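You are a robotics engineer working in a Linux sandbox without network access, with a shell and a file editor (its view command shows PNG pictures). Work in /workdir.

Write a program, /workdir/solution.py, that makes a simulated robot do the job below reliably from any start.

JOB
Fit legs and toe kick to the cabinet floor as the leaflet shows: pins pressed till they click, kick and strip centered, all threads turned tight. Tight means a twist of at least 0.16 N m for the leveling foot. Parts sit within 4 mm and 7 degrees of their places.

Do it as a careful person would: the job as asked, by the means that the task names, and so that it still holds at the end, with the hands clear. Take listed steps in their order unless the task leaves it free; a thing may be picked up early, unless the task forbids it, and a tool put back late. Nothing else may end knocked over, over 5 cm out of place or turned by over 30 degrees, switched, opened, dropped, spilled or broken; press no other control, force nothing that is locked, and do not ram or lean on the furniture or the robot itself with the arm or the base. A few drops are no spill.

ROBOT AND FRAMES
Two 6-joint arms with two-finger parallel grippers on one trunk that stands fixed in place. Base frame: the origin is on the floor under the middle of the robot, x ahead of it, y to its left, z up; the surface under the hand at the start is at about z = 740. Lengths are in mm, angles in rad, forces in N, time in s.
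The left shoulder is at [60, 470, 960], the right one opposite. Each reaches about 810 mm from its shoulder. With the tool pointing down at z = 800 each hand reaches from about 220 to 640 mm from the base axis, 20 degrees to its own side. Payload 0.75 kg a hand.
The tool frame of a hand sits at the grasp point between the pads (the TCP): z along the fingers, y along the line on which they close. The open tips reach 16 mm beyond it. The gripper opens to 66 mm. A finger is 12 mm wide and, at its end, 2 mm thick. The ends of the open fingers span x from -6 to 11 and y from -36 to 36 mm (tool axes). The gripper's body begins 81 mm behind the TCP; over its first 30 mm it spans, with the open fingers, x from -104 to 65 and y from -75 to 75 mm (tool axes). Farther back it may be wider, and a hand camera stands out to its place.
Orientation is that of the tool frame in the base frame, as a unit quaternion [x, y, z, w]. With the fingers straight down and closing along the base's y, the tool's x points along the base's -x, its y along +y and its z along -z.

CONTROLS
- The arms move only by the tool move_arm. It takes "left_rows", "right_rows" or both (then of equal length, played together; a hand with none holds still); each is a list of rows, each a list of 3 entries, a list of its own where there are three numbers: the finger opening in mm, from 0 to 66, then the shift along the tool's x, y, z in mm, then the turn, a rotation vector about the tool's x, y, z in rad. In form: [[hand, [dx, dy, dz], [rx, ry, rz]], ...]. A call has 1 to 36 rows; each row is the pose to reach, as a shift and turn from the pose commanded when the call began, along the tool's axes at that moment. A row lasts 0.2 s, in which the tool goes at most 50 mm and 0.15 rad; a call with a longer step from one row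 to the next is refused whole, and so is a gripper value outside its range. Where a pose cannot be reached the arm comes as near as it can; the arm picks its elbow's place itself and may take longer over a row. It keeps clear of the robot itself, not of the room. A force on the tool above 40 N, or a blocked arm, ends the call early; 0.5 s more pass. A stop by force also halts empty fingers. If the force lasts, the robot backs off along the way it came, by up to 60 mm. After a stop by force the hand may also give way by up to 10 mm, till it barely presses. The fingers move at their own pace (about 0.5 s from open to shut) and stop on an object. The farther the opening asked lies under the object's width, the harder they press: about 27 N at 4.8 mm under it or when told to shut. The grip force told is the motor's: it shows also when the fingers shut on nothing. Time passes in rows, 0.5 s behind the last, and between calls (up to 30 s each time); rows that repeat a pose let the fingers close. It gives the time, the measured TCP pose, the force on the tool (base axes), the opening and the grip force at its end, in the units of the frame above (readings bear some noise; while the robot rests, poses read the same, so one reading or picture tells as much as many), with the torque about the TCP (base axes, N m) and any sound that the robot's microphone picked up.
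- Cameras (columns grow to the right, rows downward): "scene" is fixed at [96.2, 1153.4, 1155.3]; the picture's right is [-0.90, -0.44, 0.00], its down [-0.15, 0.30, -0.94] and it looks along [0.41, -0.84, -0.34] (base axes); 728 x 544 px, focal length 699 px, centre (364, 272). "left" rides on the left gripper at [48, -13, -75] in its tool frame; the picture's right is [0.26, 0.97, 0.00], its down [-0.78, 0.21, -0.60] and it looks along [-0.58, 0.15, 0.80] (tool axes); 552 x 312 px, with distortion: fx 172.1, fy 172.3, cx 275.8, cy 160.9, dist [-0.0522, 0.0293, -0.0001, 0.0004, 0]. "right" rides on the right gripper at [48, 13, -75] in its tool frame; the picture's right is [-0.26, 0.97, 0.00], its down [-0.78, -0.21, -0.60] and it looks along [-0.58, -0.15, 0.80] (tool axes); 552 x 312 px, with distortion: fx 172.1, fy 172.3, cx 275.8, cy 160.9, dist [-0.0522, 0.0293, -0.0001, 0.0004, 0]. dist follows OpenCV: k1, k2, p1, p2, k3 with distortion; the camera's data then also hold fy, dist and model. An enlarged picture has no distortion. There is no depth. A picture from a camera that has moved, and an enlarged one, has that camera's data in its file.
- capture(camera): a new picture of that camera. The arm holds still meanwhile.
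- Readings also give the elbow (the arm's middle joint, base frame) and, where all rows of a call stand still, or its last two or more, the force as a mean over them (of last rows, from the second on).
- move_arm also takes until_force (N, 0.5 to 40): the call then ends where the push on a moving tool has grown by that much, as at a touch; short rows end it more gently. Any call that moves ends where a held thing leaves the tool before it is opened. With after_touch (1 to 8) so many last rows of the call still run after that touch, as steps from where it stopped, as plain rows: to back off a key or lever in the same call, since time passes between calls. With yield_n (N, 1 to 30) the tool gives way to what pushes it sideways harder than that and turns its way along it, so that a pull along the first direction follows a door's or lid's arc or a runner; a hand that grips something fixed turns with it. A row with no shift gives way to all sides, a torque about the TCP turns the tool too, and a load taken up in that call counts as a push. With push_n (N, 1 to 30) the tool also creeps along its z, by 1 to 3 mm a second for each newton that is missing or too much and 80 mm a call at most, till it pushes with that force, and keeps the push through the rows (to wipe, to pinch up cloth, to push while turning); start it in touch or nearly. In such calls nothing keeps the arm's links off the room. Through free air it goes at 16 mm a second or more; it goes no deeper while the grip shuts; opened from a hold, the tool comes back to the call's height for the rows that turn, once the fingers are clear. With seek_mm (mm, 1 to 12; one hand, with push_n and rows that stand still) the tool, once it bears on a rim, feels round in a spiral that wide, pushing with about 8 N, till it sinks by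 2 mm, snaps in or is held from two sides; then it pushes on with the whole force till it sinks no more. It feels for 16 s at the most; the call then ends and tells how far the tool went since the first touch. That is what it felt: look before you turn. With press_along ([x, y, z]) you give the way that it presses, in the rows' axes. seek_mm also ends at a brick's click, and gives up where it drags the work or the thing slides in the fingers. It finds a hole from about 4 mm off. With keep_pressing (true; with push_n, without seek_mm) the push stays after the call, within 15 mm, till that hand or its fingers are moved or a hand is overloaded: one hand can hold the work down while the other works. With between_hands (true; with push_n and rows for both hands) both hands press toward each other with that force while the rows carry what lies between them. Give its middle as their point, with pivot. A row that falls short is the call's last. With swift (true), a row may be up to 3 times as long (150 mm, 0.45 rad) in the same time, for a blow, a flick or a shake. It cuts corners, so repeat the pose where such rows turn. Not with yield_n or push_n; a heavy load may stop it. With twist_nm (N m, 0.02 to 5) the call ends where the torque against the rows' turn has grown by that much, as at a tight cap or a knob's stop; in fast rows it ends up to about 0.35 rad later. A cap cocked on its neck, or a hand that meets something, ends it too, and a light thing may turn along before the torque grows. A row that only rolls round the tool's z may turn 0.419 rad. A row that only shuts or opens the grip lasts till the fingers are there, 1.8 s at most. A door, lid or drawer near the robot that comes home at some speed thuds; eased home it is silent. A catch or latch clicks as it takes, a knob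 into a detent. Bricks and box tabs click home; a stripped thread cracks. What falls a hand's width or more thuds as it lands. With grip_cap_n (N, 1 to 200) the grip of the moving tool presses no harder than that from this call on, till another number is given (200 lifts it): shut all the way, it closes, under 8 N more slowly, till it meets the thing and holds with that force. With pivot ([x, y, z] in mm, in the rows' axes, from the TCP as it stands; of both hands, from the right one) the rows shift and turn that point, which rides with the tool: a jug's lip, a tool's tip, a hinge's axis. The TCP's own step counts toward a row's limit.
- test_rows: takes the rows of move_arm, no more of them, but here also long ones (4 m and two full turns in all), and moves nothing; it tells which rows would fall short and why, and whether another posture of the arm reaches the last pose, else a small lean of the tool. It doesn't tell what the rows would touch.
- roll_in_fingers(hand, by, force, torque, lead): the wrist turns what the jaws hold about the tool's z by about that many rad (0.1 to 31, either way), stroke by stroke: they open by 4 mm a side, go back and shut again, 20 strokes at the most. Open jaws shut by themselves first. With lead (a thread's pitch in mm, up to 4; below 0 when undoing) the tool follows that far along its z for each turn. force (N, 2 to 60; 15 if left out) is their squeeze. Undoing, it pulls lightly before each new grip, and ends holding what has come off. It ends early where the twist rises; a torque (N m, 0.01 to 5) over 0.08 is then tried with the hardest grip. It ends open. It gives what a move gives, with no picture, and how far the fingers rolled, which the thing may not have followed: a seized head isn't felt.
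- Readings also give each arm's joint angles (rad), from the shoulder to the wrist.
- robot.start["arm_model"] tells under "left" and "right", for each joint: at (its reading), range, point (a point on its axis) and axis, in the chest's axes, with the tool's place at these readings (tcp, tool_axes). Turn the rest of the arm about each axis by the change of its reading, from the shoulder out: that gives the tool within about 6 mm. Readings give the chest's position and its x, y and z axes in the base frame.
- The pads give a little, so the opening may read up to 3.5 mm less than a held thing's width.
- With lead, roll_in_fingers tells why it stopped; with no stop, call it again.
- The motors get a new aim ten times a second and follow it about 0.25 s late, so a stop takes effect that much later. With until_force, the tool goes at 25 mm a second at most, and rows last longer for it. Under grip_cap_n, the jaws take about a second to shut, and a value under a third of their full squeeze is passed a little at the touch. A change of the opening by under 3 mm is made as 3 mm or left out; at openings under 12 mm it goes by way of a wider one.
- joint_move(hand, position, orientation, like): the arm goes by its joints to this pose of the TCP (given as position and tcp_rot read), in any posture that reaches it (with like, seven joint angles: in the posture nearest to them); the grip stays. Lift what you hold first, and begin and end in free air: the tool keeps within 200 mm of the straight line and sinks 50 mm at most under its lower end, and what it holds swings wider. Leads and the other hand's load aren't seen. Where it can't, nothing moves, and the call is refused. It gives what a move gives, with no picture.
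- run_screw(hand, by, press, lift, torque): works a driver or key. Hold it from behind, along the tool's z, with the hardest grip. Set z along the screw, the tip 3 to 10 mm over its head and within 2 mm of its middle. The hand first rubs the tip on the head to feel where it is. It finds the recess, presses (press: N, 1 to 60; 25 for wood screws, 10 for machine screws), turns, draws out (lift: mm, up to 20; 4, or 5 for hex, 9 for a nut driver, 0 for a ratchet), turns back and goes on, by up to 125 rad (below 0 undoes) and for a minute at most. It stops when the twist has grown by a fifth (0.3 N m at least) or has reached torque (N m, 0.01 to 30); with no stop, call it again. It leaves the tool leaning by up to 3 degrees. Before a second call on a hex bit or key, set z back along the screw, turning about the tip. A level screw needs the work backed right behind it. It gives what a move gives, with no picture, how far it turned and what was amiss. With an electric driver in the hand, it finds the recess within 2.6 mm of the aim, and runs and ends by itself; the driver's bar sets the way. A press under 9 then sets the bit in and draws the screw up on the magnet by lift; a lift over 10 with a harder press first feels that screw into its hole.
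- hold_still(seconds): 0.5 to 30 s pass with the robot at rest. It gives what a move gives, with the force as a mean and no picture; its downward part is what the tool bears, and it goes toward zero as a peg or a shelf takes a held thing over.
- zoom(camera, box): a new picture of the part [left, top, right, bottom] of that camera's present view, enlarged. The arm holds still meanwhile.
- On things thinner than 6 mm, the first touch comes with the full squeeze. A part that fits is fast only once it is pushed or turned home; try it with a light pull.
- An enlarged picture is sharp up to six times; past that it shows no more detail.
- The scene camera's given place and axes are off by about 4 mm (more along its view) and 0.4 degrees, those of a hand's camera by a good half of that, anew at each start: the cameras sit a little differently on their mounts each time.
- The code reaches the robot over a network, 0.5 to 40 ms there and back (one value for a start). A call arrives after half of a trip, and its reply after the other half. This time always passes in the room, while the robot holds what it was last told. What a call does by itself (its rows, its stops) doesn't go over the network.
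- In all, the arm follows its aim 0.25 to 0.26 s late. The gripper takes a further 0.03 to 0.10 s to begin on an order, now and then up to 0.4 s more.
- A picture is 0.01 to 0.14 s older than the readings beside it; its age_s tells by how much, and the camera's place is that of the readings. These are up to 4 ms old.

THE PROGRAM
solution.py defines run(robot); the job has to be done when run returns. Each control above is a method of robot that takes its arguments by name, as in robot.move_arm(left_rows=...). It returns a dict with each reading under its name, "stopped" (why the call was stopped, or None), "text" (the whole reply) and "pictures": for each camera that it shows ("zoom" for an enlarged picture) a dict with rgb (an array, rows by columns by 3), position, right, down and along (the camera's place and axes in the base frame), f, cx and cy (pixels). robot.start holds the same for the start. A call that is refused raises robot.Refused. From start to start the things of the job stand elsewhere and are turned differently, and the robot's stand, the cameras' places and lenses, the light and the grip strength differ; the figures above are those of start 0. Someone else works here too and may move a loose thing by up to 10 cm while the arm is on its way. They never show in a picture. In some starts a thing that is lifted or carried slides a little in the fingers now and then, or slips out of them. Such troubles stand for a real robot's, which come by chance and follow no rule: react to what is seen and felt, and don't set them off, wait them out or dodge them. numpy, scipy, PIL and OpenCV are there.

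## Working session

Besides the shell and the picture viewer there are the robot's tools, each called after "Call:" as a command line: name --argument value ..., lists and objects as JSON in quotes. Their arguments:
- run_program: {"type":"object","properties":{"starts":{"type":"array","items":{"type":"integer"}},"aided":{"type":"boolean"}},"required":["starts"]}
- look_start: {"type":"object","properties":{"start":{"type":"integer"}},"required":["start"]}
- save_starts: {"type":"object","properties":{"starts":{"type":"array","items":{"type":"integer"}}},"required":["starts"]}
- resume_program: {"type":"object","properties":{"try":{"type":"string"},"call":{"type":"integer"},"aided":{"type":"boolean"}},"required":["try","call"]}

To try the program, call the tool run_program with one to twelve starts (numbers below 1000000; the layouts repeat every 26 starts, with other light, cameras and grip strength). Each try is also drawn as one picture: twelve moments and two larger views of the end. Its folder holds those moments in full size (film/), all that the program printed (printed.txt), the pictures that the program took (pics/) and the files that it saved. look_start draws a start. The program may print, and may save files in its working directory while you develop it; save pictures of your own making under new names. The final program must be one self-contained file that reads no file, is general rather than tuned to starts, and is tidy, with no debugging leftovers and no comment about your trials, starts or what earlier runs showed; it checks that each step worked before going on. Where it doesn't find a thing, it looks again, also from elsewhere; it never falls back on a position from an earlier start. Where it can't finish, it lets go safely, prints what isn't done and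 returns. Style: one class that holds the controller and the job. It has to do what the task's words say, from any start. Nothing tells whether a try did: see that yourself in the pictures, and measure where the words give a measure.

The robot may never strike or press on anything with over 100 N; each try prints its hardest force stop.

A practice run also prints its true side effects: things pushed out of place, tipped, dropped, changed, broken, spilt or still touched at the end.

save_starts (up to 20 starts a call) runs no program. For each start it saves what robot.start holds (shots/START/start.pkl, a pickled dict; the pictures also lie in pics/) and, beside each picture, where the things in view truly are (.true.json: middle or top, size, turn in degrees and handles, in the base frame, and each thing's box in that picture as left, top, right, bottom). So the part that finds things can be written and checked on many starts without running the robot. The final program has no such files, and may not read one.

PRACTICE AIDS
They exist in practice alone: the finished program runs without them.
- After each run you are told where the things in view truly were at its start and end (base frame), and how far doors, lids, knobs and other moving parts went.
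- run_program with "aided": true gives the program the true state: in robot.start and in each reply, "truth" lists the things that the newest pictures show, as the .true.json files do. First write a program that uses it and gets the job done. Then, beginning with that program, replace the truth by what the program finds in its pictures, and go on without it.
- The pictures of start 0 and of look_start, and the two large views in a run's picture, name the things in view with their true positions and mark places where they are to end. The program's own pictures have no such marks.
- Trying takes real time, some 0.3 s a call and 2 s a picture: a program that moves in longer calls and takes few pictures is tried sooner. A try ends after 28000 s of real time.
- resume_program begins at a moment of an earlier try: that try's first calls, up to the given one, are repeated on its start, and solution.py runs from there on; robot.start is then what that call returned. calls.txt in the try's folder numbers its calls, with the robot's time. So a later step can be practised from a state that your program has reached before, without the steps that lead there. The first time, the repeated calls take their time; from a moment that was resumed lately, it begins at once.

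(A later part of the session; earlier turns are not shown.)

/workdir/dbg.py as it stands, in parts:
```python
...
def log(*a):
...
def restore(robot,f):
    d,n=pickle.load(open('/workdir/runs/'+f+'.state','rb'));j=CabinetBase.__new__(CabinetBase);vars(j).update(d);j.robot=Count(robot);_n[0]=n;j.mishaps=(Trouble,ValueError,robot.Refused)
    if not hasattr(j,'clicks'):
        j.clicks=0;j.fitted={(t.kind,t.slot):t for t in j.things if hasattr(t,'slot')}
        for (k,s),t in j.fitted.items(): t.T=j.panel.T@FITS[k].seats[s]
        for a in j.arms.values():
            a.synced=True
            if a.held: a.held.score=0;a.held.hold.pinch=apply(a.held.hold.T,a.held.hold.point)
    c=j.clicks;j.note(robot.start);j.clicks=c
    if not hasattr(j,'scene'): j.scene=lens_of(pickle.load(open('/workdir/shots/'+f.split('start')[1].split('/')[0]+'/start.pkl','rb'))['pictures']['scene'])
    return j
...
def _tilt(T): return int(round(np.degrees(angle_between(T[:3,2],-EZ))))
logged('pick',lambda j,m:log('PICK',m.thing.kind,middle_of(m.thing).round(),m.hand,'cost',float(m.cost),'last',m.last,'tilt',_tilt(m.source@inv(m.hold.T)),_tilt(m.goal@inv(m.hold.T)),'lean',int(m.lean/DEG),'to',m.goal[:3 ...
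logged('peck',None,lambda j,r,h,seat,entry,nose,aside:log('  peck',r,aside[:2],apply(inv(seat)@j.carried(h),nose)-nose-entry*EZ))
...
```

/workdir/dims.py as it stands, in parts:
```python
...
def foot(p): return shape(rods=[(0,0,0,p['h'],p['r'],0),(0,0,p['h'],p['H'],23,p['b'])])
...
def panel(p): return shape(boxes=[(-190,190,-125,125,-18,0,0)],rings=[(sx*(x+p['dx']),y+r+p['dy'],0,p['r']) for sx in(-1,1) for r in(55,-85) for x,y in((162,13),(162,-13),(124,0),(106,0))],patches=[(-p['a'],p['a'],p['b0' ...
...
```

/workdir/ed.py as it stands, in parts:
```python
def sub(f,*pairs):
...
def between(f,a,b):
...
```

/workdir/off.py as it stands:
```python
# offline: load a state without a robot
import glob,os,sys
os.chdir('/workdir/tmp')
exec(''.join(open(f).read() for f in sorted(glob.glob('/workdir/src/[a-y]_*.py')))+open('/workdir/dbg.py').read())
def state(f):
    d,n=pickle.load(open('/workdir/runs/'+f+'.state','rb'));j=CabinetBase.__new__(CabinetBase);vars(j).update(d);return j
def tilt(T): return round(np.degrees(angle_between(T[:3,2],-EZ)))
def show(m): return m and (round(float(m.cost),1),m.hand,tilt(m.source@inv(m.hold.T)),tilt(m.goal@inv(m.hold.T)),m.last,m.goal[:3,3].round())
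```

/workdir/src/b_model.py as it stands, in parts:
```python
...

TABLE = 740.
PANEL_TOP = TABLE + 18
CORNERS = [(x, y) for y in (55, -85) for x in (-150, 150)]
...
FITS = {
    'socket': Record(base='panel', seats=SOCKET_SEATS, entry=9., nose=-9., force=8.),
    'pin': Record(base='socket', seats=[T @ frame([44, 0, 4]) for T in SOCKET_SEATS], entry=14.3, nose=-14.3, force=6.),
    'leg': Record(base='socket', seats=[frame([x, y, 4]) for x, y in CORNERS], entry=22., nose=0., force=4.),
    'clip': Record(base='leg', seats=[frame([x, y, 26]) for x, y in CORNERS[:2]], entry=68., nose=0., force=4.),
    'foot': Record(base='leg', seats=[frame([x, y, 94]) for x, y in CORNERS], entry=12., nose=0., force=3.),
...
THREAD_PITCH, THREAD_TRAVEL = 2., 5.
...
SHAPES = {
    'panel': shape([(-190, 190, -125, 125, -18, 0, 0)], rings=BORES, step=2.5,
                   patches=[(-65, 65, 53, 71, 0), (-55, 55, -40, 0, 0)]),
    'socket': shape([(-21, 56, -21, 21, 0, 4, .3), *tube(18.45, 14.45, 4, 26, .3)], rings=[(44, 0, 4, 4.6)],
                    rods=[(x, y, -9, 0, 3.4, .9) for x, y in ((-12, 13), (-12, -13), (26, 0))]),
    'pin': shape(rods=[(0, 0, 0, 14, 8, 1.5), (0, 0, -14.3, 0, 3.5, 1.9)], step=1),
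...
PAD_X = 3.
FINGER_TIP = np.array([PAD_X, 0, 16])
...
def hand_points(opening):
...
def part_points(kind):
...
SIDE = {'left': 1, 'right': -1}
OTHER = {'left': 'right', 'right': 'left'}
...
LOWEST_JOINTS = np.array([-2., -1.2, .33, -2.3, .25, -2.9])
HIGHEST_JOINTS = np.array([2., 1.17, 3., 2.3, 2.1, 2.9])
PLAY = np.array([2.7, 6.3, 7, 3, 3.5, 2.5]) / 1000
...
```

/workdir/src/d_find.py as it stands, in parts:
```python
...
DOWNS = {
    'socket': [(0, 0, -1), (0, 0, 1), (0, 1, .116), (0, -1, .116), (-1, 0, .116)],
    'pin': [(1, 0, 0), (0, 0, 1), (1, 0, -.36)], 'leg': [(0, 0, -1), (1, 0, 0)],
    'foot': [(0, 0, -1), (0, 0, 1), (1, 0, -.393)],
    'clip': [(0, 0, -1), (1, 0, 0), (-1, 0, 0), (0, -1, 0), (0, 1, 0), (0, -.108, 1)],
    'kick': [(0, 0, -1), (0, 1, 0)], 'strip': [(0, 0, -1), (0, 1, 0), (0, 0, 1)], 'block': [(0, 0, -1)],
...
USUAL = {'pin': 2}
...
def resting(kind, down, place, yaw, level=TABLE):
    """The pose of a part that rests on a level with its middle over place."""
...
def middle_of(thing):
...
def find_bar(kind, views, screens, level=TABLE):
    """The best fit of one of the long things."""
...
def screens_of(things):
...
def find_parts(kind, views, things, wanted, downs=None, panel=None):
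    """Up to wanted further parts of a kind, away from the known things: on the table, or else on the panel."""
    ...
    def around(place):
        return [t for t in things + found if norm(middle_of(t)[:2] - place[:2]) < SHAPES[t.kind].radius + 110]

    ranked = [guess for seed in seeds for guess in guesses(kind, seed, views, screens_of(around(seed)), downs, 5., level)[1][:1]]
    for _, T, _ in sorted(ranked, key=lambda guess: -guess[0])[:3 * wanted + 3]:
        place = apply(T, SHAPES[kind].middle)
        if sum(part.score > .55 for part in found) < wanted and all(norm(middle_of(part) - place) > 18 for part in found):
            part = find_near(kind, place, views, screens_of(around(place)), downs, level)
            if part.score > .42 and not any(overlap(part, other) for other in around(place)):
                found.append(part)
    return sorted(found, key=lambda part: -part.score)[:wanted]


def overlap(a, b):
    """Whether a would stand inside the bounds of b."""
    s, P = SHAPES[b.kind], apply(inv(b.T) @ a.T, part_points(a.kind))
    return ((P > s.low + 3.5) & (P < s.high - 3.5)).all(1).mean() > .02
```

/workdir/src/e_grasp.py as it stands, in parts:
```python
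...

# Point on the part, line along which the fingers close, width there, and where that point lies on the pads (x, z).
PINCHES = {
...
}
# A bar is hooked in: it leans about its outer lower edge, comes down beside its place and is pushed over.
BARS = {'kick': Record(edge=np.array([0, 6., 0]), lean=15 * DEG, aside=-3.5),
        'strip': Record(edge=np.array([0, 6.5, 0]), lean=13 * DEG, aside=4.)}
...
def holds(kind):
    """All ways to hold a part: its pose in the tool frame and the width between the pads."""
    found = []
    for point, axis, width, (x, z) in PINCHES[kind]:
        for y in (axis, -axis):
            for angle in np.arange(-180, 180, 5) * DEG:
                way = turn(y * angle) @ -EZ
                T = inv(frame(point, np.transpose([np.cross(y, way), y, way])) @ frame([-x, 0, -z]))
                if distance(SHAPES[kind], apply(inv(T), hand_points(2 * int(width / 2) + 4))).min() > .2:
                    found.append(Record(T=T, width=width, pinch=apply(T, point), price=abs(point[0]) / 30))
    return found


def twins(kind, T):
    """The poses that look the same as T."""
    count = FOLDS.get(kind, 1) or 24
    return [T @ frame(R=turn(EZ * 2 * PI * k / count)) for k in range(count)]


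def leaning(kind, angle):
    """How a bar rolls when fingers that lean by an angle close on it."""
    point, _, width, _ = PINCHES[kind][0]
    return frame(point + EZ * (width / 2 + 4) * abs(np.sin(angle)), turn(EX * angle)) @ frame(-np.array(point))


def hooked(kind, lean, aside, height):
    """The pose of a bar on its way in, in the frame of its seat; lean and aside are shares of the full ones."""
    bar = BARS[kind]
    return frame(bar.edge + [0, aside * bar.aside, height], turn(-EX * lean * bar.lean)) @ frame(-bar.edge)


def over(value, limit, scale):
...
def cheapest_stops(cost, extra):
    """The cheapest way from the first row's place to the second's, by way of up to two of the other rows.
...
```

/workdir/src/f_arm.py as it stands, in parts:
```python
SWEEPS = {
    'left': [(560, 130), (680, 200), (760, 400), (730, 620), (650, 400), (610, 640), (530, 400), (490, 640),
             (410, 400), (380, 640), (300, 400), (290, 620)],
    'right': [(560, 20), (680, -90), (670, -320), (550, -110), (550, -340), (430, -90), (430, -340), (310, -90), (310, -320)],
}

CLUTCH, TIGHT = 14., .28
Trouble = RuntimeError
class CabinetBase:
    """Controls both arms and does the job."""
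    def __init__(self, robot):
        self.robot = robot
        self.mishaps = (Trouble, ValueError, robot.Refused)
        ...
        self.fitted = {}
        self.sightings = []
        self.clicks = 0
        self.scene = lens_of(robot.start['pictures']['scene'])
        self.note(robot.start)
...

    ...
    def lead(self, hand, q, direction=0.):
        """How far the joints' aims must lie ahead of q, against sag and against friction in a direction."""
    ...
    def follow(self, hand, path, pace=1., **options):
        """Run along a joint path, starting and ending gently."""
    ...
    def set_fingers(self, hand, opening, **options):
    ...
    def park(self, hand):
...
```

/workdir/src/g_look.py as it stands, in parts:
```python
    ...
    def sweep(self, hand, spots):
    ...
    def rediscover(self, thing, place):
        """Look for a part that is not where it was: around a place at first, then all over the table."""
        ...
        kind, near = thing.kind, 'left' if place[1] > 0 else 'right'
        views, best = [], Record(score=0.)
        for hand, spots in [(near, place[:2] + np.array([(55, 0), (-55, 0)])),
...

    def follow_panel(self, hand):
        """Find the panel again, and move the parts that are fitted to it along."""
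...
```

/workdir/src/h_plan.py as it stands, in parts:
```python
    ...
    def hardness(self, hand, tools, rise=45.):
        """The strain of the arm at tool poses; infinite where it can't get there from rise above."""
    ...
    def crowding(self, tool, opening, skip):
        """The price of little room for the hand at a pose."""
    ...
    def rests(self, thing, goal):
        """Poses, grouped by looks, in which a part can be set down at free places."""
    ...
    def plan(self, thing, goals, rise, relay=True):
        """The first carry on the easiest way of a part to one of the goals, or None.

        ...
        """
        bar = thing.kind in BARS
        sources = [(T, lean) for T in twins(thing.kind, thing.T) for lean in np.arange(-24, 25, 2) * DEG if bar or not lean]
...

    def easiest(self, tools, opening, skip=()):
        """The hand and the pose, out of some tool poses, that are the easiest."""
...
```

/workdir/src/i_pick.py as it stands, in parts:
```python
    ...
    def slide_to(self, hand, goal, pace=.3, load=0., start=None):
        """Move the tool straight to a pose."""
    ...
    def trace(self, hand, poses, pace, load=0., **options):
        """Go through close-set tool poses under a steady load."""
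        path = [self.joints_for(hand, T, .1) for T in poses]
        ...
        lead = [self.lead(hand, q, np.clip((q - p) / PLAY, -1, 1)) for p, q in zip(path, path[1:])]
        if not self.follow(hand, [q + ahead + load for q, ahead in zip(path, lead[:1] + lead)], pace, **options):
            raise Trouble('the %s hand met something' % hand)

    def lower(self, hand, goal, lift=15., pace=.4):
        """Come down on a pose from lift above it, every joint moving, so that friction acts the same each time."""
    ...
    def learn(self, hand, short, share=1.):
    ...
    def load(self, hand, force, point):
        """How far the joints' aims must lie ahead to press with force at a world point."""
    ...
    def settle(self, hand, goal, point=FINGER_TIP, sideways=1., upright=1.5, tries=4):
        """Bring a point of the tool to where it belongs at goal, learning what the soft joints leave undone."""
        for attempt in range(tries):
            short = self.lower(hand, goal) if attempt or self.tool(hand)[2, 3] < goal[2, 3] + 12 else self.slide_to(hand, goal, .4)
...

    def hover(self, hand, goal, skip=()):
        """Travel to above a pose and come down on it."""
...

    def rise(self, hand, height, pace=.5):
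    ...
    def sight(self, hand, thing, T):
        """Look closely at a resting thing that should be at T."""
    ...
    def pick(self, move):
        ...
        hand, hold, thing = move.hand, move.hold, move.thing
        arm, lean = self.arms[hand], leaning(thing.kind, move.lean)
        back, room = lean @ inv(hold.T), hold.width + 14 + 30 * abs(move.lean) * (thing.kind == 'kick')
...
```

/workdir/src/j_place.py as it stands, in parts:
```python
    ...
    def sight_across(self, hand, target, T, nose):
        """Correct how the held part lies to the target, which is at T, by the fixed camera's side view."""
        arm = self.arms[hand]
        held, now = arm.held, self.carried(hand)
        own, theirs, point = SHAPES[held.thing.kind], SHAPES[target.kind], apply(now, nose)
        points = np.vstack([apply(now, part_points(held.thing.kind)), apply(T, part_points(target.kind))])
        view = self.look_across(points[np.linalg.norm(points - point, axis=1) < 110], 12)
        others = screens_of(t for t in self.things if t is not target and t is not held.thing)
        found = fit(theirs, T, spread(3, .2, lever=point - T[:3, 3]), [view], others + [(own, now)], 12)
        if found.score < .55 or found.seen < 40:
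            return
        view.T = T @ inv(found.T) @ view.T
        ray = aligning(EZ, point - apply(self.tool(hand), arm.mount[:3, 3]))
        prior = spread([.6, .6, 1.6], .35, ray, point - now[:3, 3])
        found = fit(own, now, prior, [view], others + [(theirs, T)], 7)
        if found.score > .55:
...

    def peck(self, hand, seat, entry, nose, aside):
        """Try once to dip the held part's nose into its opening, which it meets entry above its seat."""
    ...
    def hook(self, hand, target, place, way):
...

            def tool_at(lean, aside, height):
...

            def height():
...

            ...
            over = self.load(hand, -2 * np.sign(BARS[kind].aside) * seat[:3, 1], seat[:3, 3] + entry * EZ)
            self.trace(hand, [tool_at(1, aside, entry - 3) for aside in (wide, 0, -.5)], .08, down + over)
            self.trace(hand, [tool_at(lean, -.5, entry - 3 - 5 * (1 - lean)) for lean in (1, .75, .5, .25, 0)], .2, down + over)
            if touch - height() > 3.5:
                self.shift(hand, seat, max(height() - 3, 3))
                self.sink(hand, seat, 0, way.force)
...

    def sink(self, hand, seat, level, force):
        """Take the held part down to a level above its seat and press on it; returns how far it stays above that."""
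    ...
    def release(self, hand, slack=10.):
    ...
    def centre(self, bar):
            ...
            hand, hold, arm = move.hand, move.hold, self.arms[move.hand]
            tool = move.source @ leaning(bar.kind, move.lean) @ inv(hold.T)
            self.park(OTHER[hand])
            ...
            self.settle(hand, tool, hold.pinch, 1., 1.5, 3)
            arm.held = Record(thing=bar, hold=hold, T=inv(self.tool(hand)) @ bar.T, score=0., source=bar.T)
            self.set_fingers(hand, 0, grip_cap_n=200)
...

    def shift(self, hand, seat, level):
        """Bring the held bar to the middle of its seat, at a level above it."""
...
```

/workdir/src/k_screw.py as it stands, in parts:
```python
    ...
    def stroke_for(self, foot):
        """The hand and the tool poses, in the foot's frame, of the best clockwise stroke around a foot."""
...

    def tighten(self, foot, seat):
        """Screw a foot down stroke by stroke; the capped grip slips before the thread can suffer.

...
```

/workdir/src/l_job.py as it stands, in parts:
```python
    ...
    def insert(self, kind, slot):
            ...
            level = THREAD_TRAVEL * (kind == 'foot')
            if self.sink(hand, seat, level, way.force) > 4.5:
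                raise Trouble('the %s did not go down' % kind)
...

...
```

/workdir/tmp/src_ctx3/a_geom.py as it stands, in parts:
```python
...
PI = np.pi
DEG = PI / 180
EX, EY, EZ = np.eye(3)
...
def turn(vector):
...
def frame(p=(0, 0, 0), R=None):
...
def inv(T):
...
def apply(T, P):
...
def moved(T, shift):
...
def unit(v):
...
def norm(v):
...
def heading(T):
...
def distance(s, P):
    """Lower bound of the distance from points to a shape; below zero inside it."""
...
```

```bash
cd /workdir; cp -r src tmp/src_030; cat > tmp/e1.py <<'E'
exec(open('/workdir/ed.py').read())
sub('b_model.py','HIGHEST_JOINTS = np.array([2., 1.17,','HIGHEST_JOINTS = np.array([2., 1.21,')
sub('e_grasp.py',between('e_grasp.py','# Point on the part','# A bar is hooked'),'''# Point on the part, line along which the fingers close, width there, where that point lies on the pads (x, z),
# and the price of fitting the part with that pinch. Spare pinches only serve to fetch a part from an awkward place.
SPARE = np.inf
PINCHES = {
    'socket': [((0, 0, 15), axis, 36.9, (PAD_X, 8), 0) for axis in (EX, EY)],
    'pin': [((0, 0, 7), EY, 16., (PAD_X, 12), 0), ((0, 0, 0), EZ, 28.3, (PAD_X, 12), SPARE)],
    'leg': [((0, 0, 72), EY, 28., (PAD_X, 2), 0)],
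    'clip': [((0, 0, 14), EX, 37., (PAD_X, 7), 0), ((0, 33, 19), EX, 28., (PAD_X, 4), SPARE),
             ((0, 30.1, 18), EY, 31.4, (PAD_X, 10), SPARE)],
    'foot': [((0, 0, 20), EY, 46., (0, 7), 0)],
    'kick': [((x, 0, 63), EY, 12., (PAD_X, 3), abs(x) / 30) for x in (0, 20, -20, 40, -40)],
    'strip': [((x, 0, 9), EY, 19.2, (PAD_X, 11), abs(x) / 30) for x in (0, 30, -30, 60, -60)],
}
# Fingers need not close square on a part, which then swings into line: the leans and twists that serve, in degrees.
LEANS = {'kick': range(-24, 25, 2), 'strip': range(-24, 25, 2), 'socket': range(-18, 19, 6), 'clip': range(-18, 19, 6),
         'leg': range(-12, 13, 6)}
TWISTS = dict.fromkeys(('socket', 'pin', 'leg', 'clip'), range(-24, 25, 8))
''',
between('e_grasp.py','    for point, axis, width','def twins'),'''    for point, axis, width, (x, z), price in PINCHES[kind]:
        for y in (axis, -axis):
            for angle in np.arange(-180, 180, 30 if axis[2] else 5) * DEG:
                way = turn(y * angle) @ (EX if axis[2] else -EZ)
                T = inv(frame(point, np.transpose([np.cross(y, way), y, way])) @ frame([-x, 0, -z]))
                if play(kind, T, width + 4) > .2 and (price < SPARE or play(kind, T, width + 14) > 2):
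                    found.append(Record(T=T, width=width, point=point, pinch=apply(T, point), price=price))
    return found


def play(kind, T, opening):
    """The room between the open hand and a part that lies at T in the tool frame."""
    return distance(SHAPES[kind], apply(inv(T), hand_points(2 * int(opening / 2)))).min()


''',
between('e_grasp.py','def leaning','def hooked'),'''def swung(kind, T, lean, twist):
    """For each hold, the pose into which a part at T swings as fingers that lean and are twisted close on it."""
    points = apply(T, [hold.point for hold in holds(kind)])
    axes = np.array([hold.T[1, :3] for hold in holds(kind)]) @ T[:3, :3].T
    lift = np.array([EZ * (hold.width / 2 + 4) * abs(np.sin(lean)) for hold in holds(kind)])
    R = turn(EZ * twist) @ Rotation.from_rotvec(unit(np.cross(EZ, axes)) * lean).as_matrix()
    poses = np.tile(T, (len(R), 1, 1))
    poses[:, :3, :3], poses[:, :3, 3] = R @ T[:3, :3], points + lift + np.einsum('hij,hj->hi', R, T[:3, 3] - points)
    return poses


''')
sub('h_plan.py',between('h_plan.py','        bar = thing.kind in BARS','    def easiest'),'''        kind = thing.kind
        sources = [(T, lean * DEG, twist * DEG) for T in twins(kind, thing.T)
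                   for lean in LEANS.get(kind, [0]) for twist in TWISTS.get(kind, [0])]
        places = [[T for T, _, _ in sources], goals] + (self.rests(thing, goals[0]) if relay else [])
        poses, first = np.concatenate(places), np.cumsum([0] + [len(place) for place in places])
        choices = [(hand, hold) for hand in SIDE for hold in holds(kind)]
        backs = np.array([inv(hold.T) for hold in holds(kind)])
        tools = poses[:, None] @ backs
        level = (kind in BARS) | (abs(tools[..., 2, 1]) < .2)
        tools[:first[1]] = np.array([swung(kind, *source) for source in sources]) @ backs
        cost = np.full((len(poses), 2, len(backs)), np.inf)
        p, h = np.nonzero(level & (tools[..., 2, 2] < -.45))
        for k, hand in enumerate(SIDE):
            cost[p, k, h] = self.hardness(hand, tools[p, h], np.where(p < first[1], 40, rise))
        cost = cost.reshape(len(poses), -1)
        cost[:first[1]] += [[over(abs(lean), 0, .12) + over(abs(twist), 0, .2) + bool(lean or twist)] for _, lean, twist in sources]
        cost[first[1]:first[2]] = 1.5 * cost[first[1]:first[2]] + [hold.price for _, hold in choices]
        cost[first[2]:] += [hold.price == SPARE for _, hold in choices]

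        def opening(p, n, hold):
            misfit = abs(np.array(sources[p][1:])).sum() if n == 0 and kind != 'strip' else 0
            return min(66., hold.width + (8 if n == 1 else 14) + 28 * misfit)

        least, checked = np.minimum.reduceat(cost, first[:-1]), set()
        while True:
            total, stops = cheapest_stops(least, 3.)
            stances = [(first[n] + cost[first[n]:first[n + 1], h].argmin(), n, h) for n, h in stops]
            if checked.issuperset(stances):
                break
            for p, n, h in set(stances) - checked:
                tool, room = tools[p, h % len(backs)], opening(p, n, choices[h][1])
                fouls = n == 0 and play(kind, inv(tool) @ poses[p], room) < 0
                cost[p, h] += np.inf if fouls else self.crowding(tool, room, [thing])
                least[n, h] = cost[first[n]:first[n + 1], h].min()
            checked.update(stances)
        if not stances:
            return None
        (p, _, h), (end, _, _) = stances[:2]
        hand, hold = choices[h]
        return Record(cost=total, thing=thing, hand=hand, hold=hold, source=poses[p], opening=opening(p, 0, hold),
                      stance=inv(poses[p]) @ tools[p, h % len(backs)], goal=poses[end], way=end - first[1],
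                      last=len(stances) == 2)

''')
sub('i_pick.py',between('i_pick.py','        arm, lean = self.arms','        arm.held = Record'),'''        arm, tool = self.arms[hand], move.source @ move.stance
        self.park(OTHER[hand])
        arm.opening = min(66., move.opening + 12)
        top = apply(move.source, part_points(thing.kind))[:, 2].max()
        self.hover(hand, moved(tool, EZ * max(top + 18 - apply(tool, FINGER_TIP)[2], 35)))
        found = self.sight(hand, thing, move.source)
        if not credible(thing.kind, found):
            self.rediscover(thing, middle_of(thing))
            return False
        thing.T = found.T
        arm.opening = move.opening
        self.settle(hand, found.T @ move.stance, hold.pinch, 1.5, 2., 3)
        grip = inv(self.tool(hand)) @ found.T @ move.stance @ hold.T
        grip[1, 3] -= apply(grip, hold.point)[1]
''',
between('i_pick.py','        for attempt in range(tries)','    def hover'),'''        arm = self.arms[hand]
        free = max(arm.force[2], 4)
        for attempt in range(tries):
            short = self.lower(hand, goal) if attempt or self.tool(hand)[2, 3] < goal[2, 3] + 12 else self.slide_to(hand, goal, .4)
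            miss = apply(goal, point) - apply(self.tool(hand), point)
            if arm.force[2] > free + 8 and miss[2] < 0:
                break
            self.learn(hand, short, .8 if attempt < 2 else .5)
            if norm(miss[:2]) < sideways and abs(miss[2]) < upright:
                break
        return miss

''')
sub('j_place.py','tool = move.source @ leaning(bar.kind, move.lean) @ inv(hold.T)','tool = move.source @ move.stance')
sub('l_job.py','way.force) > 4.5:',"way.force) > (7.5 if kind == 'pin' else 4.5):")
sub('d_find.py','def overlap(a, b):','''def credible(kind, found):
    """Whether a close look found a part. A leg has the grey of the table and shows only some of its edges."""
    return found.score > (.35 if kind == 'leg' and found.T[2, 3] < TABLE + 8 else .47)


def overlap(a, b):''')
E
python3 tmp/e1.py; sed -i "s/'tilt',_tilt(m.source@inv(m.hold.T)),_tilt(m.goal@inv(m.hold.T)),'lean',int(m.lean\/DEG)/'tilt',_tilt(m.source@m.stance),_tilt(m.goal@inv(m.hold.T)),'swing',(rotvec(m.stance@m.hold.T)\/DEG).round(),'w',m.hold.width/" dbg.py
sed -i 's/^def show.*/def show(m): return m and (round(float(m.cost),1),m.hand,tilt(m.source@m.stance),tilt(m.goal@inv(m.hold.T)),(rotvec(m.stance@m.hold.T)\/DEG).round(),m.hold.width,m.last,m.goal[:3,3].round())/' off.py
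cat > t8.py <<'E'
exec(open('/workdir/off.py').read())
print({k:len(holds(k)) for k in PINCHES})
for f,kind,slot in (('030_start2/socket2','socket',3),('030_start7/socket2','socket',3),('030_start1/clip0','clip',1),('030_start3/leg3','clip',0),('030_start5/clip0','clip',1),('030_start10/clip0','clip',1),('030_start1/clip0','foot',1),('030_start10/clip0','foot',3),('030_start2/socket2','foot',3),('030_start0/socket3','pin',0)):
    j=state(f)
    for t in j.things:
        if t.kind==kind and not t.fitted:
            t0=time.time();m=j.plan(t,twins(kind,j.panel.T@FITS[kind].seats[slot]),FITS[kind].entry+30);print(f,kind,middle_of(t).round(),show(m),round(time.time()-t0,1))
E
python3 t8.py
```

```text
{'socket': 139, 'pin': 168, 'leg': 144, 'clip': 254, 'foot': 144, 'kick': 222, 'strip': 390}
030_start2/socket2 socket [716. 244. 758.] (11.5, 'left', 30, 30, array([ 0., -0.,  0.]), 36.9, False, array([362., -12., 767.])) 0.4
030_start7/socket2 socket [658. 273. 758.] (8.5, 'left', 12, 10, array([-0., -6.,  0.]), 36.9, True, array([289., -17., 758.])) 0.4
030_start1/clip0 clip [662. 572. 754.] (4.4, 'left', 12, 10, array([-0., -6., -8.]), 37.0, True, array([490.,  62., 784.])) 0.1
030_start3/leg3 clip [675. 462. 754.] (4.0, 'left', 16, 15, array([ 0.,  6., -0.]), 37.0, True, array([470., 251., 784.])) 0.1
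030_start3/leg3 clip [720. 341. 754.] (13.9, 'left', 23, 20, array([-12.,  -2.,  16.]), 31.4, False, array([312., 104., 758.])) 0.1
030_start5/clip0 clip [769. 422. 754.] (8.4, 'left', 35, 35, array([-0., -0., -0.]), 28.0, False, array([321.,  62., 758.])) 0.1
030_start10/clip0 clip [676. 449. 754.] (6.2, 'left', 10, 10, array([ 0.,  0., -0.]), 31.4, False, array([329., 163., 758.])) 0.3
030_start1/clip0 foot [314. -46. 752.] (0.3, 'left', 10, 10, array([0., 0., 0.]), 46.0, True, array([490.,  62., 852.])) 0.1
030_start1/clip0 foot [ 557. -158.  752.] (3.7, 'right', 35, 35, array([-0.,  0., -0.]), 46.0, True, array([490.,  62., 852.])) 0.1
030_start1/clip0 foot [ 671. -103.  752.] (5.1, 'right', 40, 40, array([-0., -0., -0.]), 46.0, True, array([490.,  62., 852.])) 0.1
030_start1/clip0 foot [ 315. -124.  752.] (1.2, 'left', 20, 20, array([-0.,  0., -0.]), 46.0, True, array([490.,  62., 852.])) 0.1
030_start10/clip0 foot [394. -81. 752.] (0.0, 'right', 0, 0, array([0., 0., 0.]), 46.0, True, array([312.,  13., 852.])) 0.1
030_start10/clip0 foot [662. -82. 752.] (5.4, 'right', 40, 40, array([-0., -0., -0.]), 46.0, True, array([312.,  13., 852.])) 0.1
030_start10/clip0 foot [307. -84. 752.] (0.0, 'right', 0, 0, array([0., 0., 0.]), 46.0, True, array([312.,  13., 852.])) 0.0
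030_start10/clip0 foot [ 569. -220.  752.] (0.0, 'right', 0, 0, array([0., 0., 0.]), 46.0, True, array([312.,  13., 852.])) 0.1
030_start2/socket2 foot [ 362. -175.  752.] (0.0, 'right', 0, 0, array([0., 0., 0.]), 46.0, True, array([333., -44., 852.])) 0.1
030_start2/socket2 foot [ 466. -430.  752.] (0.0, 'right', 0, 0, array([0., 0., 0.]), 46.0, True, array([333., -44., 852.])) 0.1
030_start2/socket2 foot [ 704. -191.  752.] (4.2, 'right', 35, 35, array([-0.,  0., -0.]), 46.0, True, array([333., -44., 852.])) 0.1
030_start2/socket2 foot [ 576. -222.  752.] (0.5, 'right', 5, 5, array([-0.,  0., -0.]), 46.0, True, array([333., -44., 852.])) 0.2
030_start0/socket3 pin [680. 460. 748.] (12.2, 'left', 10, 10, array([0., 0., 0.]), 16.0, False, array([475., 200., 766.])) 1.6
030_start0/socket3 pin [521. 541. 748.] (11.5, 'left', 0, 0, array([ 0.,  0., -0.]), 16.0, False, array([475., 200., 766.])) 1.7
030_start0/socket3 pin [576. 719. 754.] (18.5, 'left', 50, 40, array([ 0., -0.,  0.]), 16.0, False, array([475., 200., 766.])) 1.6
030_start0/socket3 pin [376. 662. 748.] (9.6, 'left', 40, 50, array([0., 0., 0.]), 16.0, True, array([472., 304., 762.])) 0.4
```

```bash
cd /workdir; cat > t10.py <<'E'
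exec(open('/workdir/off.py').read())
rng=np.random.default_rng(int(sys.argv[1]));tot={};t0=time.time()
while time.time()-t0<240:
    s=rng.choice([0,1,2,3,5,7,9,10]);j=state(f'030_start{s}/survey');kind=rng.choice(['socket','clip','pin','leg','foot'])
    t=[t for t in j.things if t.kind==kind][0];j.things=[x for x in j.things if x.kind!=kind or x is t]
    order=list(FITS);j.things=[x for x in j.things if x.kind not in order[:order.index(kind)]]
    side=1 if kind in('socket','clip','pin') else -1
    kick=[x for x in j.things if x.kind=='kick'][0];leaf=[x for x in j.things if x.kind=='leaflet'][0]
    for _ in range(200):
        c=np.array([rng.uniform(590,790),rng.uniform(230,740) if side>0 else rng.uniform(-430,-30),0])
        d=np.hypot(c[0]-60,c[1]-470*side)
        down=DOWNS[kind][rng.integers(USUAL.get(kind,1))]
        t.T=resting(kind,down,c,rng.uniform(0,2*PI))
        if 600<d<(735 if kind=='leg' else 716) and min(distance(SHAPES[x.kind],apply(inv(x.T)@t.T,part_points(kind))).min() for x in j.things if x is not t)>20 and (c[0]<leaf.T[0,3] or abs(c[1]-leaf.T[1,3])>240): break
    m=j.plan(t,twins(kind,j.panel.T@FITS[kind].seats[0]),FITS[kind].entry+30)
    loc=apply(inv(kick.T),c);tot.setdefault(kind,[0,0])[m is None]+=1
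    if m is None or m.cost>24: print(s,kind,c[:2].round(),'d',int(d),'down',down,'yaw',int(heading(t.T)/DEG),'past end',int(abs(loc[0])-190),'behind',int(abs(loc[1])),m and round(m.cost))
print(tot)
E
(python3 t10.py 1 > tmp/a.txt &  python3 t10.py 2 > tmp/b.txt; wait); sort -k2,2 tmp/a.txt tmp/b.txt | head -90
```

```text
{np.str_('clip'): [134, 8], np.str_('leg'): [165, 0], np.str_('pin'): [149, 13], np.str_('foot'): [140, 0], np.str_('socket'): [163, 0]}
{np.str_('pin'): [153, 10], np.str_('socket'): [166, 0], np.str_('foot'): [162, 0], np.str_('clip'): [144, 1], np.str_('leg'): [162, 0]}
1 clip [737. 551.] d 682 down (0, 0, -1) yaw 4 past end 181 behind 50 None
2 clip [759. 596.] d 710 down (0, 0, -1) yaw 19 past end 270 behind 137 None
2 clip [761. 366.] d 708 down (0, 0, -1) yaw 160 past end 40 behind 133 None
2 clip [768. 443.] d 708 down (0, 0, -1) yaw 1 past end 117 behind 143 None
3 clip [765. 539.] d 707 down (0, 0, -1) yaw 7 past end 260 behind 99 None
5 clip [739. 315.] d 696 down (0, 0, -1) yaw 136 past end 13 behind 101 None
7 clip [750. 504.] d 691 down (0, 0, -1) yaw 179 past end 173 behind 154 None
7 clip [752. 580.] d 700 down (0, 0, -1) yaw -167 past end 249 behind 154 None
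7 clip [773. 474.] d 712 down (0, 0, -1) yaw 171 past end 143 behind 178 None
0 pin [685. 271.] d 656 down (1, 0, 0) yaw 27 past end -48 behind 52 None
0 pin [686. 230.] d 670 down (0, 0, 1) yaw 108 past end -89 behind 48 None
1 pin [713. 561.] d 659 down (0, 0, 1) yaw 44 past end 189 behind 25 25
1 pin [749. 584.] d 697 down (1, 0, 0) yaw 132 past end 214 behind 58 None
1 pin [752. 642.] d 713 down (1, 0, 0) yaw 140 past end 272 behind 55 None
1 pin [761. 593.] d 711 down (1, 0, 0) yaw -119 past end 225 behind 69 None
1 pin [770. 519.] d 711 down (1, 0, 0) yaw 15 past end 153 behind 86 None
10 pin [645. 671.] d 618 down (0, 0, 1) yaw -35 past end 306 behind 22 24
10 pin [658. 655.] d 626 down (0, 0, 1) yaw 149 past end 291 behind 7 25
10 pin [764. 464.] d 703 down (1, 0, 0) yaw 86 past end 113 behind 118 None
2 pin [677. 258.] d 652 down (1, 0, 0) yaw -158 past end -65 behind 48 None
2 pin [678. 233.] d 661 down (0, 0, 1) yaw -89 past end -90 behind 47 None
2 pin [682. 313.] d 641 down (0, 0, 1) yaw 105 past end -10 behind 53 None
2 pin [688. 231.] d 672 down (1, 0, 0) yaw -21 past end -92 behind 58 None
2 pin [692. 238.] d 673 down (1, 0, 0) yaw 106 past end -86 behind 61 None
2 pin [738. 322.] d 693 down (0, 0, 1) yaw 20 past end -3 behind 109 None
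2 pin [750. 332.] d 703 down (0, 0, 1) yaw -34 past end 6 behind 121 None
2 pin [751. 289.] d 714 down (1, 0, 0) yaw -162 past end -35 behind 122 None
3 pin [768. 499.] d 709 down (1, 0, 0) yaw -83 past end 220 behind 104 None
5 pin [686. 289.] d 651 down (0, 0, 1) yaw -2 past end -11 behind 47 None
5 pin [712. 315.] d 670 down (1, 0, 0) yaw -171 past end 13 behind 74 None
5 pin [748. 299.] d 708 down (0, 0, 1) yaw -178 past end -2 behind 110 None
7 pin [634. 283.] d 604 down (1, 0, 0) yaw -105 past end -50 behind 45 None
7 pin [654. 295.] d 619 down (1, 0, 0) yaw -105 past end -38 behind 64 None
7 pin [678. 267.] d 649 down (0, 0, 1) yaw 40 past end -65 behind 88 None
9 pin [730. 335.] d 683 down (0, 0, 1) yaw -33 past end 0 behind 46 None
```

```bash
cd /workdir; cat > tmp/e2.py <<'E'
exec(open('/workdir/off.py').read())
for P in (((0,30.1,18),EY,31.4,(PAD_X,10)),((0,30.1,20),EY,31.4,(PAD_X,12)),((4,30.1,19),EY,31.4,(PAD_X,12)),((-4,30.1,19),EY,31.4,(PAD_X,12)),((0,5,19),EY,47,(PAD_X,12)),((0,13.6,16),EY,64.3,(PAD_X,8))):
    PINCHES['clip']=[(*P,SPARE)];holds.cache_clear()
    print(P,sorted(set(int(round(np.degrees(np.arctan2(h.T[2,0],-h.T[2,2])))) for h in holds('clip') if h.T[1,1]>0)))
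E
python3 tmp/e2.py
```

```text
((0, 30.1, 18), array([0., 1., 0.]), 31.4, (3.0, 10)) [-175, -20, -15, -10, -5, 0, 5, 10, 15, 20, 175, 180]
((0, 30.1, 20), array([0., 1., 0.]), 31.4, (3.0, 12)) [-175, -30, -25, -20, -15, -10, -5, 0, 5, 10, 15, 20, 25, 30, 180]
((4, 30.1, 19), array([0., 1., 0.]), 31.4, (3.0, 12)) [-5, 0, 5, 10, 15, 20, 25, 30, 35, 165, 170]
((-4, 30.1, 19), array([0., 1., 0.]), 31.4, (3.0, 12)) [-170, -165, -35, -30, -25, -20, -15, -10, -5, 0, 5, 10]
((0, 5, 19), array([0., 1., 0.]), 47, (3.0, 12)) []
((0, 13.6, 16), array([0., 1., 0.]), 64.3, (3.0, 8)) [-175, -170, -165, -160, -155, -150, -145, -140, -135, -130, -125, -120, -115, -110, -105, -100, -95, -90, -85, -80, -75, -70, -65, -60, -55, -50, -45, -40, -35, -30, -25, -20, -15, -10, -5, 0, 5, 10, 15, 20, 25, 30, 35, 40, 45, 50, 55, 60, 65, 70, 75, 80, 85, 90, 95, 100, 105, 110, 115, 120, 125, 130, 135, 140, 145, 150, 155, 160, 165, 170, 175, 180]
```

```bash
cd /workdir; cat > tmp/e3.py <<'E'
exec(open('/workdir/ed.py').read())
sub('e_grasp.py',"             ((0, 30.1, 18), EY, 31.4, (PAD_X, 10), SPARE)],","             *(((x, 30.1, 19.5), EY, 31.4, (PAD_X, 12), SPARE) for x in (-4.5, 4.5))],")
sub('f_arm.py','CLUTCH, TIGHT = 14., .28','CLUTCH, TIGHT = 19., .3')
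sub('i_pick.py','"""Go through close-set tool poses under a steady load."""','"""Go through close-set tool poses under a steady load; tells whether nothing stopped the hand."""',
'''        if not self.follow(hand, [q + ahead + load for q, ahead in zip(path, lead[:1] + lead)], pace, **options):
            raise Trouble('the %s hand met something' % hand)
''','''        return self.follow(hand, [q + ahead + load for q, ahead in zip(path, lead[:1] + lead)], pace, **options)
''',
'''            self.rediscover(thing, middle_of(thing))
''','''            self.vacant.append(Record(kind=thing.kind, T=thing.T))
            self.rediscover(thing, middle_of(thing))
''')
sub('f_arm.py',"        self.sightings = []\n","        self.sightings = []\n        self.vacant = []\n")
sub('j_place.py',between('j_place.py','            self.trace(hand, [tool_at(1, aside','                self.shift(hand, seat, max'),
'''            if (self.trace(hand, [tool_at(1, aside, entry - 3) for aside in (wide, 0, -.5)], .08, down + over)
                    and self.trace(hand, [tool_at(k / 4, -.5, entry - 8 + 1.25 * k) for k in range(4, -1, -1)], .2, down + over)
                    and touch - height() > 3.5):
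''')
sub('g_look.py',between('g_look.py','        views, best = [], Record(score=0.)','    def follow_panel'),'''        ghosts = [a for a in self.vacant if a.kind == kind and sum(norm(middle_of(a) - middle_of(b)) < 15 for b in self.vacant) > 1]
        views, best = [], Record(score=0.)
        rounds = [(near, place[:2] + np.array([(55, 0), (-55, 0)])),
                  (near, place[:2] + np.array([(130, 90), (130, -90), (-110, 90), (-110, -90)])),
                  *((hand, [*SWEEPS[hand], (430, 130), (310, 130)]) for hand in sorted(SIDE, key=near.__ne__))]
        for (hand, spots), enough in zip(rounds, (.55, .5, .5, .42)):
            self.park(OTHER[hand])
            self.arms[hand].opening = 0.
            views += self.sweep(hand, spots)
            if kind in BARS:
                found = (find_bar(kind, views, screens_of(self.things), level) for level in (TABLE, TABLE + 6, PANEL_TOP))
            else:
                found = (part for downs, panel in ((None, None), (DOWNS[kind], None), (DOWNS[kind], self.panel))
                         for part in find_parts(kind, views, self.things + ghosts, 1, downs, panel))
            for part in found:
                best = max(best, part, key=lambda part: part.score)
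                if best.score > .6:
                    break
            if best.score > enough:
                thing.T = best.T
                self.things.append(thing)
                return
        raise Trouble('a %s was not found' % kind)

''')
sub('d_find.py',"            if part.score > .42 and not any(","            if part.score > .4 and middle_of(part)[0] > TABLE_EDGE + 8 and not any(")
sub('b_model.py','TABLE = 740.\n','TABLE, TABLE_EDGE = 740., 230.\n')
sub('k_screw.py',between('k_screw.py','    def tighten',None),'''    def twist(self, hand):
        """The torque with which the hand turns clockwise about the vertical."""
        axis = self.tool(hand)[:3, 2]
        return self.arms[hand].torque @ axis / axis[2]

    def wring(self, hand, centre):
        """Turn the gripped foot on by a few degrees at a time; tells whether it resists as a tight one does."""
        start = frame(-centre) @ self.tool(hand)
        for degrees in (2, 4, 7, 11, 16, 24):
            self.slide_to(hand, frame(centre, turn(-EZ * degrees * DEG)) @ start)
            if self.twist(hand) > TIGHT:
                return True
        return False

    def tighten(self, foot, seat):
        """Screw a foot down stroke by stroke; the capped grip slips before the thread can suffer.

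        Tells whether the foot was on its leg.
        """
        hand, stroke = self.stroke_for(foot)
        arm, stroke = self.arms[hand], stroke @ frame(5 * EZ)
        self.park(OTHER[hand])
        turns, tight = 0., False
        while not tight:
            if turns > 6:
                raise Trouble('a foot did not get tight')
            afresh = not (turns and arm.synced)
            if afresh:
                arm.opening = 60.
                self.hover(hand, moved(frame(foot.T[:3, 3]) @ stroke[0], EZ * 35))
                found = self.sight(hand, foot, foot.T)
                if not credible('foot', found):
                    return False
            centre = np.r_[found.T[:2, 3], foot.T[2, 3] - 1]
            poses = frame(centre) @ stroke
            if afresh:
                self.settle(hand, poses[0])
            elif not self.trace(hand, poses[::-1], 3.3, swift=True):
                raise Trouble('the %s hand met something' % hand)
            self.set_fingers(hand, 0, grip_cap_n=CLUTCH)
            if not 41 < arm.width < 49:
                raise Trouble('the fingers missed the foot')
            for part in np.array_split(np.arange(1, len(poses)), np.ceil((len(poses) - 1) / 14)):
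                whole = self.trace(hand, poses[part[0] - 1:part[-1] + 1], 3., swift=True, twist_nm=TIGHT)
                turns += len(part) / 36
                foot.T[2, 3] = max(foot.T[2, 3] - .85 * THREAD_PITCH * len(part) / 36, seat[2, 3])
                if not whole or self.twist(hand) > .6 * TIGHT:
                    tight = self.twist(hand) > TIGHT or self.wring(hand, centre)
                if tight or not whole:
                    break
            self.set_fingers(hand, 58)
            if tight or not arm.synced:
                self.rise(hand, 40)
        return True
''')
E
python3 tmp/e3.py; sed -i "s/^    c=j.clicks;j.note/    if not hasattr(j,'vacant'): j.vacant=[]\n    c=j.clicks;j.note/" dbg.py
cat >> dbg.py <<'E'
E
cat >> explib.py <<'E'
_tw=CabinetBase.twist
def _t(j,h):
    r=_tw(j,h)
    if sys._getframe(1).f_code.co_name=='wring': log('  wring',float(r),j.arms[h].width,j.arms[h].reply[h+'_grasp_force'])
    return r
CabinetBase.twist=_t
E
cat > exp.py <<'E'
def run(robot):
    j=restore(robot,'024_start0/foot');h='left';a=j.arms[h];seat=j.seat;O=np.zeros(3);t=a.held.thing;SHOW[0]=1
    for k in range(4):
        if j.peck(h,seat,12,O,O): break
    j.sink(h,seat,5,3);j.release(h,14);t.T=j.panel.T@FITS['foot'].seats[0]@frame([0,0,5])
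    print(j.tighten(t,seat))
    hand,stroke=j.stroke_for(t);P=frame(t.T[:3,3]-EZ)@stroke@frame(5*EZ)
    j.hover(h,moved(P[0],35*EZ));f=j.sight(h,t,t.T);P=frame([*f.T[:2,3],t.T[2,3]-1])@stroke@frame(5*EZ);j.settle(h,P[0]);j.set_fingers(h,0,grip_cap_n=CLUTCH)
    for k in range(6): j.trace(h,P[k:k+2],1.)
    j.set_fingers(h,58);j.rise(h,40)
E
./build.sh exp.py
```

```text
(no output)
```

Call:
resume_program --try "024_start0" --call 312

```text
start 0: the program ran to its end; ended at 487 s after 60 calls; force stops 0; side effects: none; picture: runs/031_start0/film.png
truly, at the start (base frame, mm): cabinet floor panel middle [410.0, 203.0, 749.0], turned -94.0 degrees; leg socket middle [308.0, 474.0, 757.0], turned 5.0 degrees; square leg middle [484.0, -93.0, 791.0], turned -161.0 degrees; leg socket middle [422.0, 544.0, 757.0], turned 14.0 degrees; square leg middle [633.0, -152.0, 791.0], turned 103.0 degrees; leg socket middle [519.0, 468.0, 757.0], turned 13.0 degrees; square leg middle [473.0, -192.0, 791.0], turned -84.0 degrees; leg socket middle [630.0, 665.0, 757.0], turned 98.0 degrees; square leg middle [590.0, -90.0, 791.0], turned -6.0 degrees; toe kick clip middle [723.0, 585.0, 754.0], turned -84.0 degrees; toe kick clip middle [583.0, 562.0, 754.0], turned -179.0 degrees; toe kick middle [649.0, 125.0, 786.0], turned -84.0 degrees; sealing strip middle [577.0, 203.0, 748.0], turned -90.0 degrees; locking pin middle [521.0, 545.0, 748.0], turned -152.0 degrees; leveling foot middle [551.0, -169.0, 752.0], turned -69.0 degrees; locking pin middle [680.0, 464.0, 748.0], turned -171.0 degrees
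truly, at the end (base frame, mm): cabinet floor panel middle [410.0, 203.0, 749.0], turned -94.0 degrees; leg socket middle [335.0, 341.0, 766.0], turned -94.0 degrees; square leg middle [454.0, 49.0, 813.0], turned -95.0 degrees; leg socket middle [475.0, 331.0, 766.0], turned -96.0 degrees; square leg middle [633.0, -152.0, 791.0], turned 103.0 degrees; leg socket middle [456.0, 66.0, 766.0], turned 85.0 degrees; square leg middle [476.0, 349.0, 813.0], turned 174.0 degrees; leg socket middle [316.0, 77.0, 766.0], turned 86.0 degrees; square leg middle [590.0, -90.0, 791.0], turned -6.0 degrees; toe kick clip middle [489.0, 347.0, 798.0], turned -96.0 degrees; toe kick clip middle [468.0, 47.0, 798.0], turned -95.0 degrees; toe kick middle [649.0, 125.0, 786.0], turned -84.0 degrees; sealing strip middle [577.0, 203.0, 748.0], turned -90.0 degrees; locking pin middle [521.0, 545.0, 748.0], turned -152.0 degrees; leveling foot middle [476.0, 349.0, 864.0], turned 62.0 degrees; locking pin middle [680.0, 464.0, 748.0], turned -171.0 degrees
True
```

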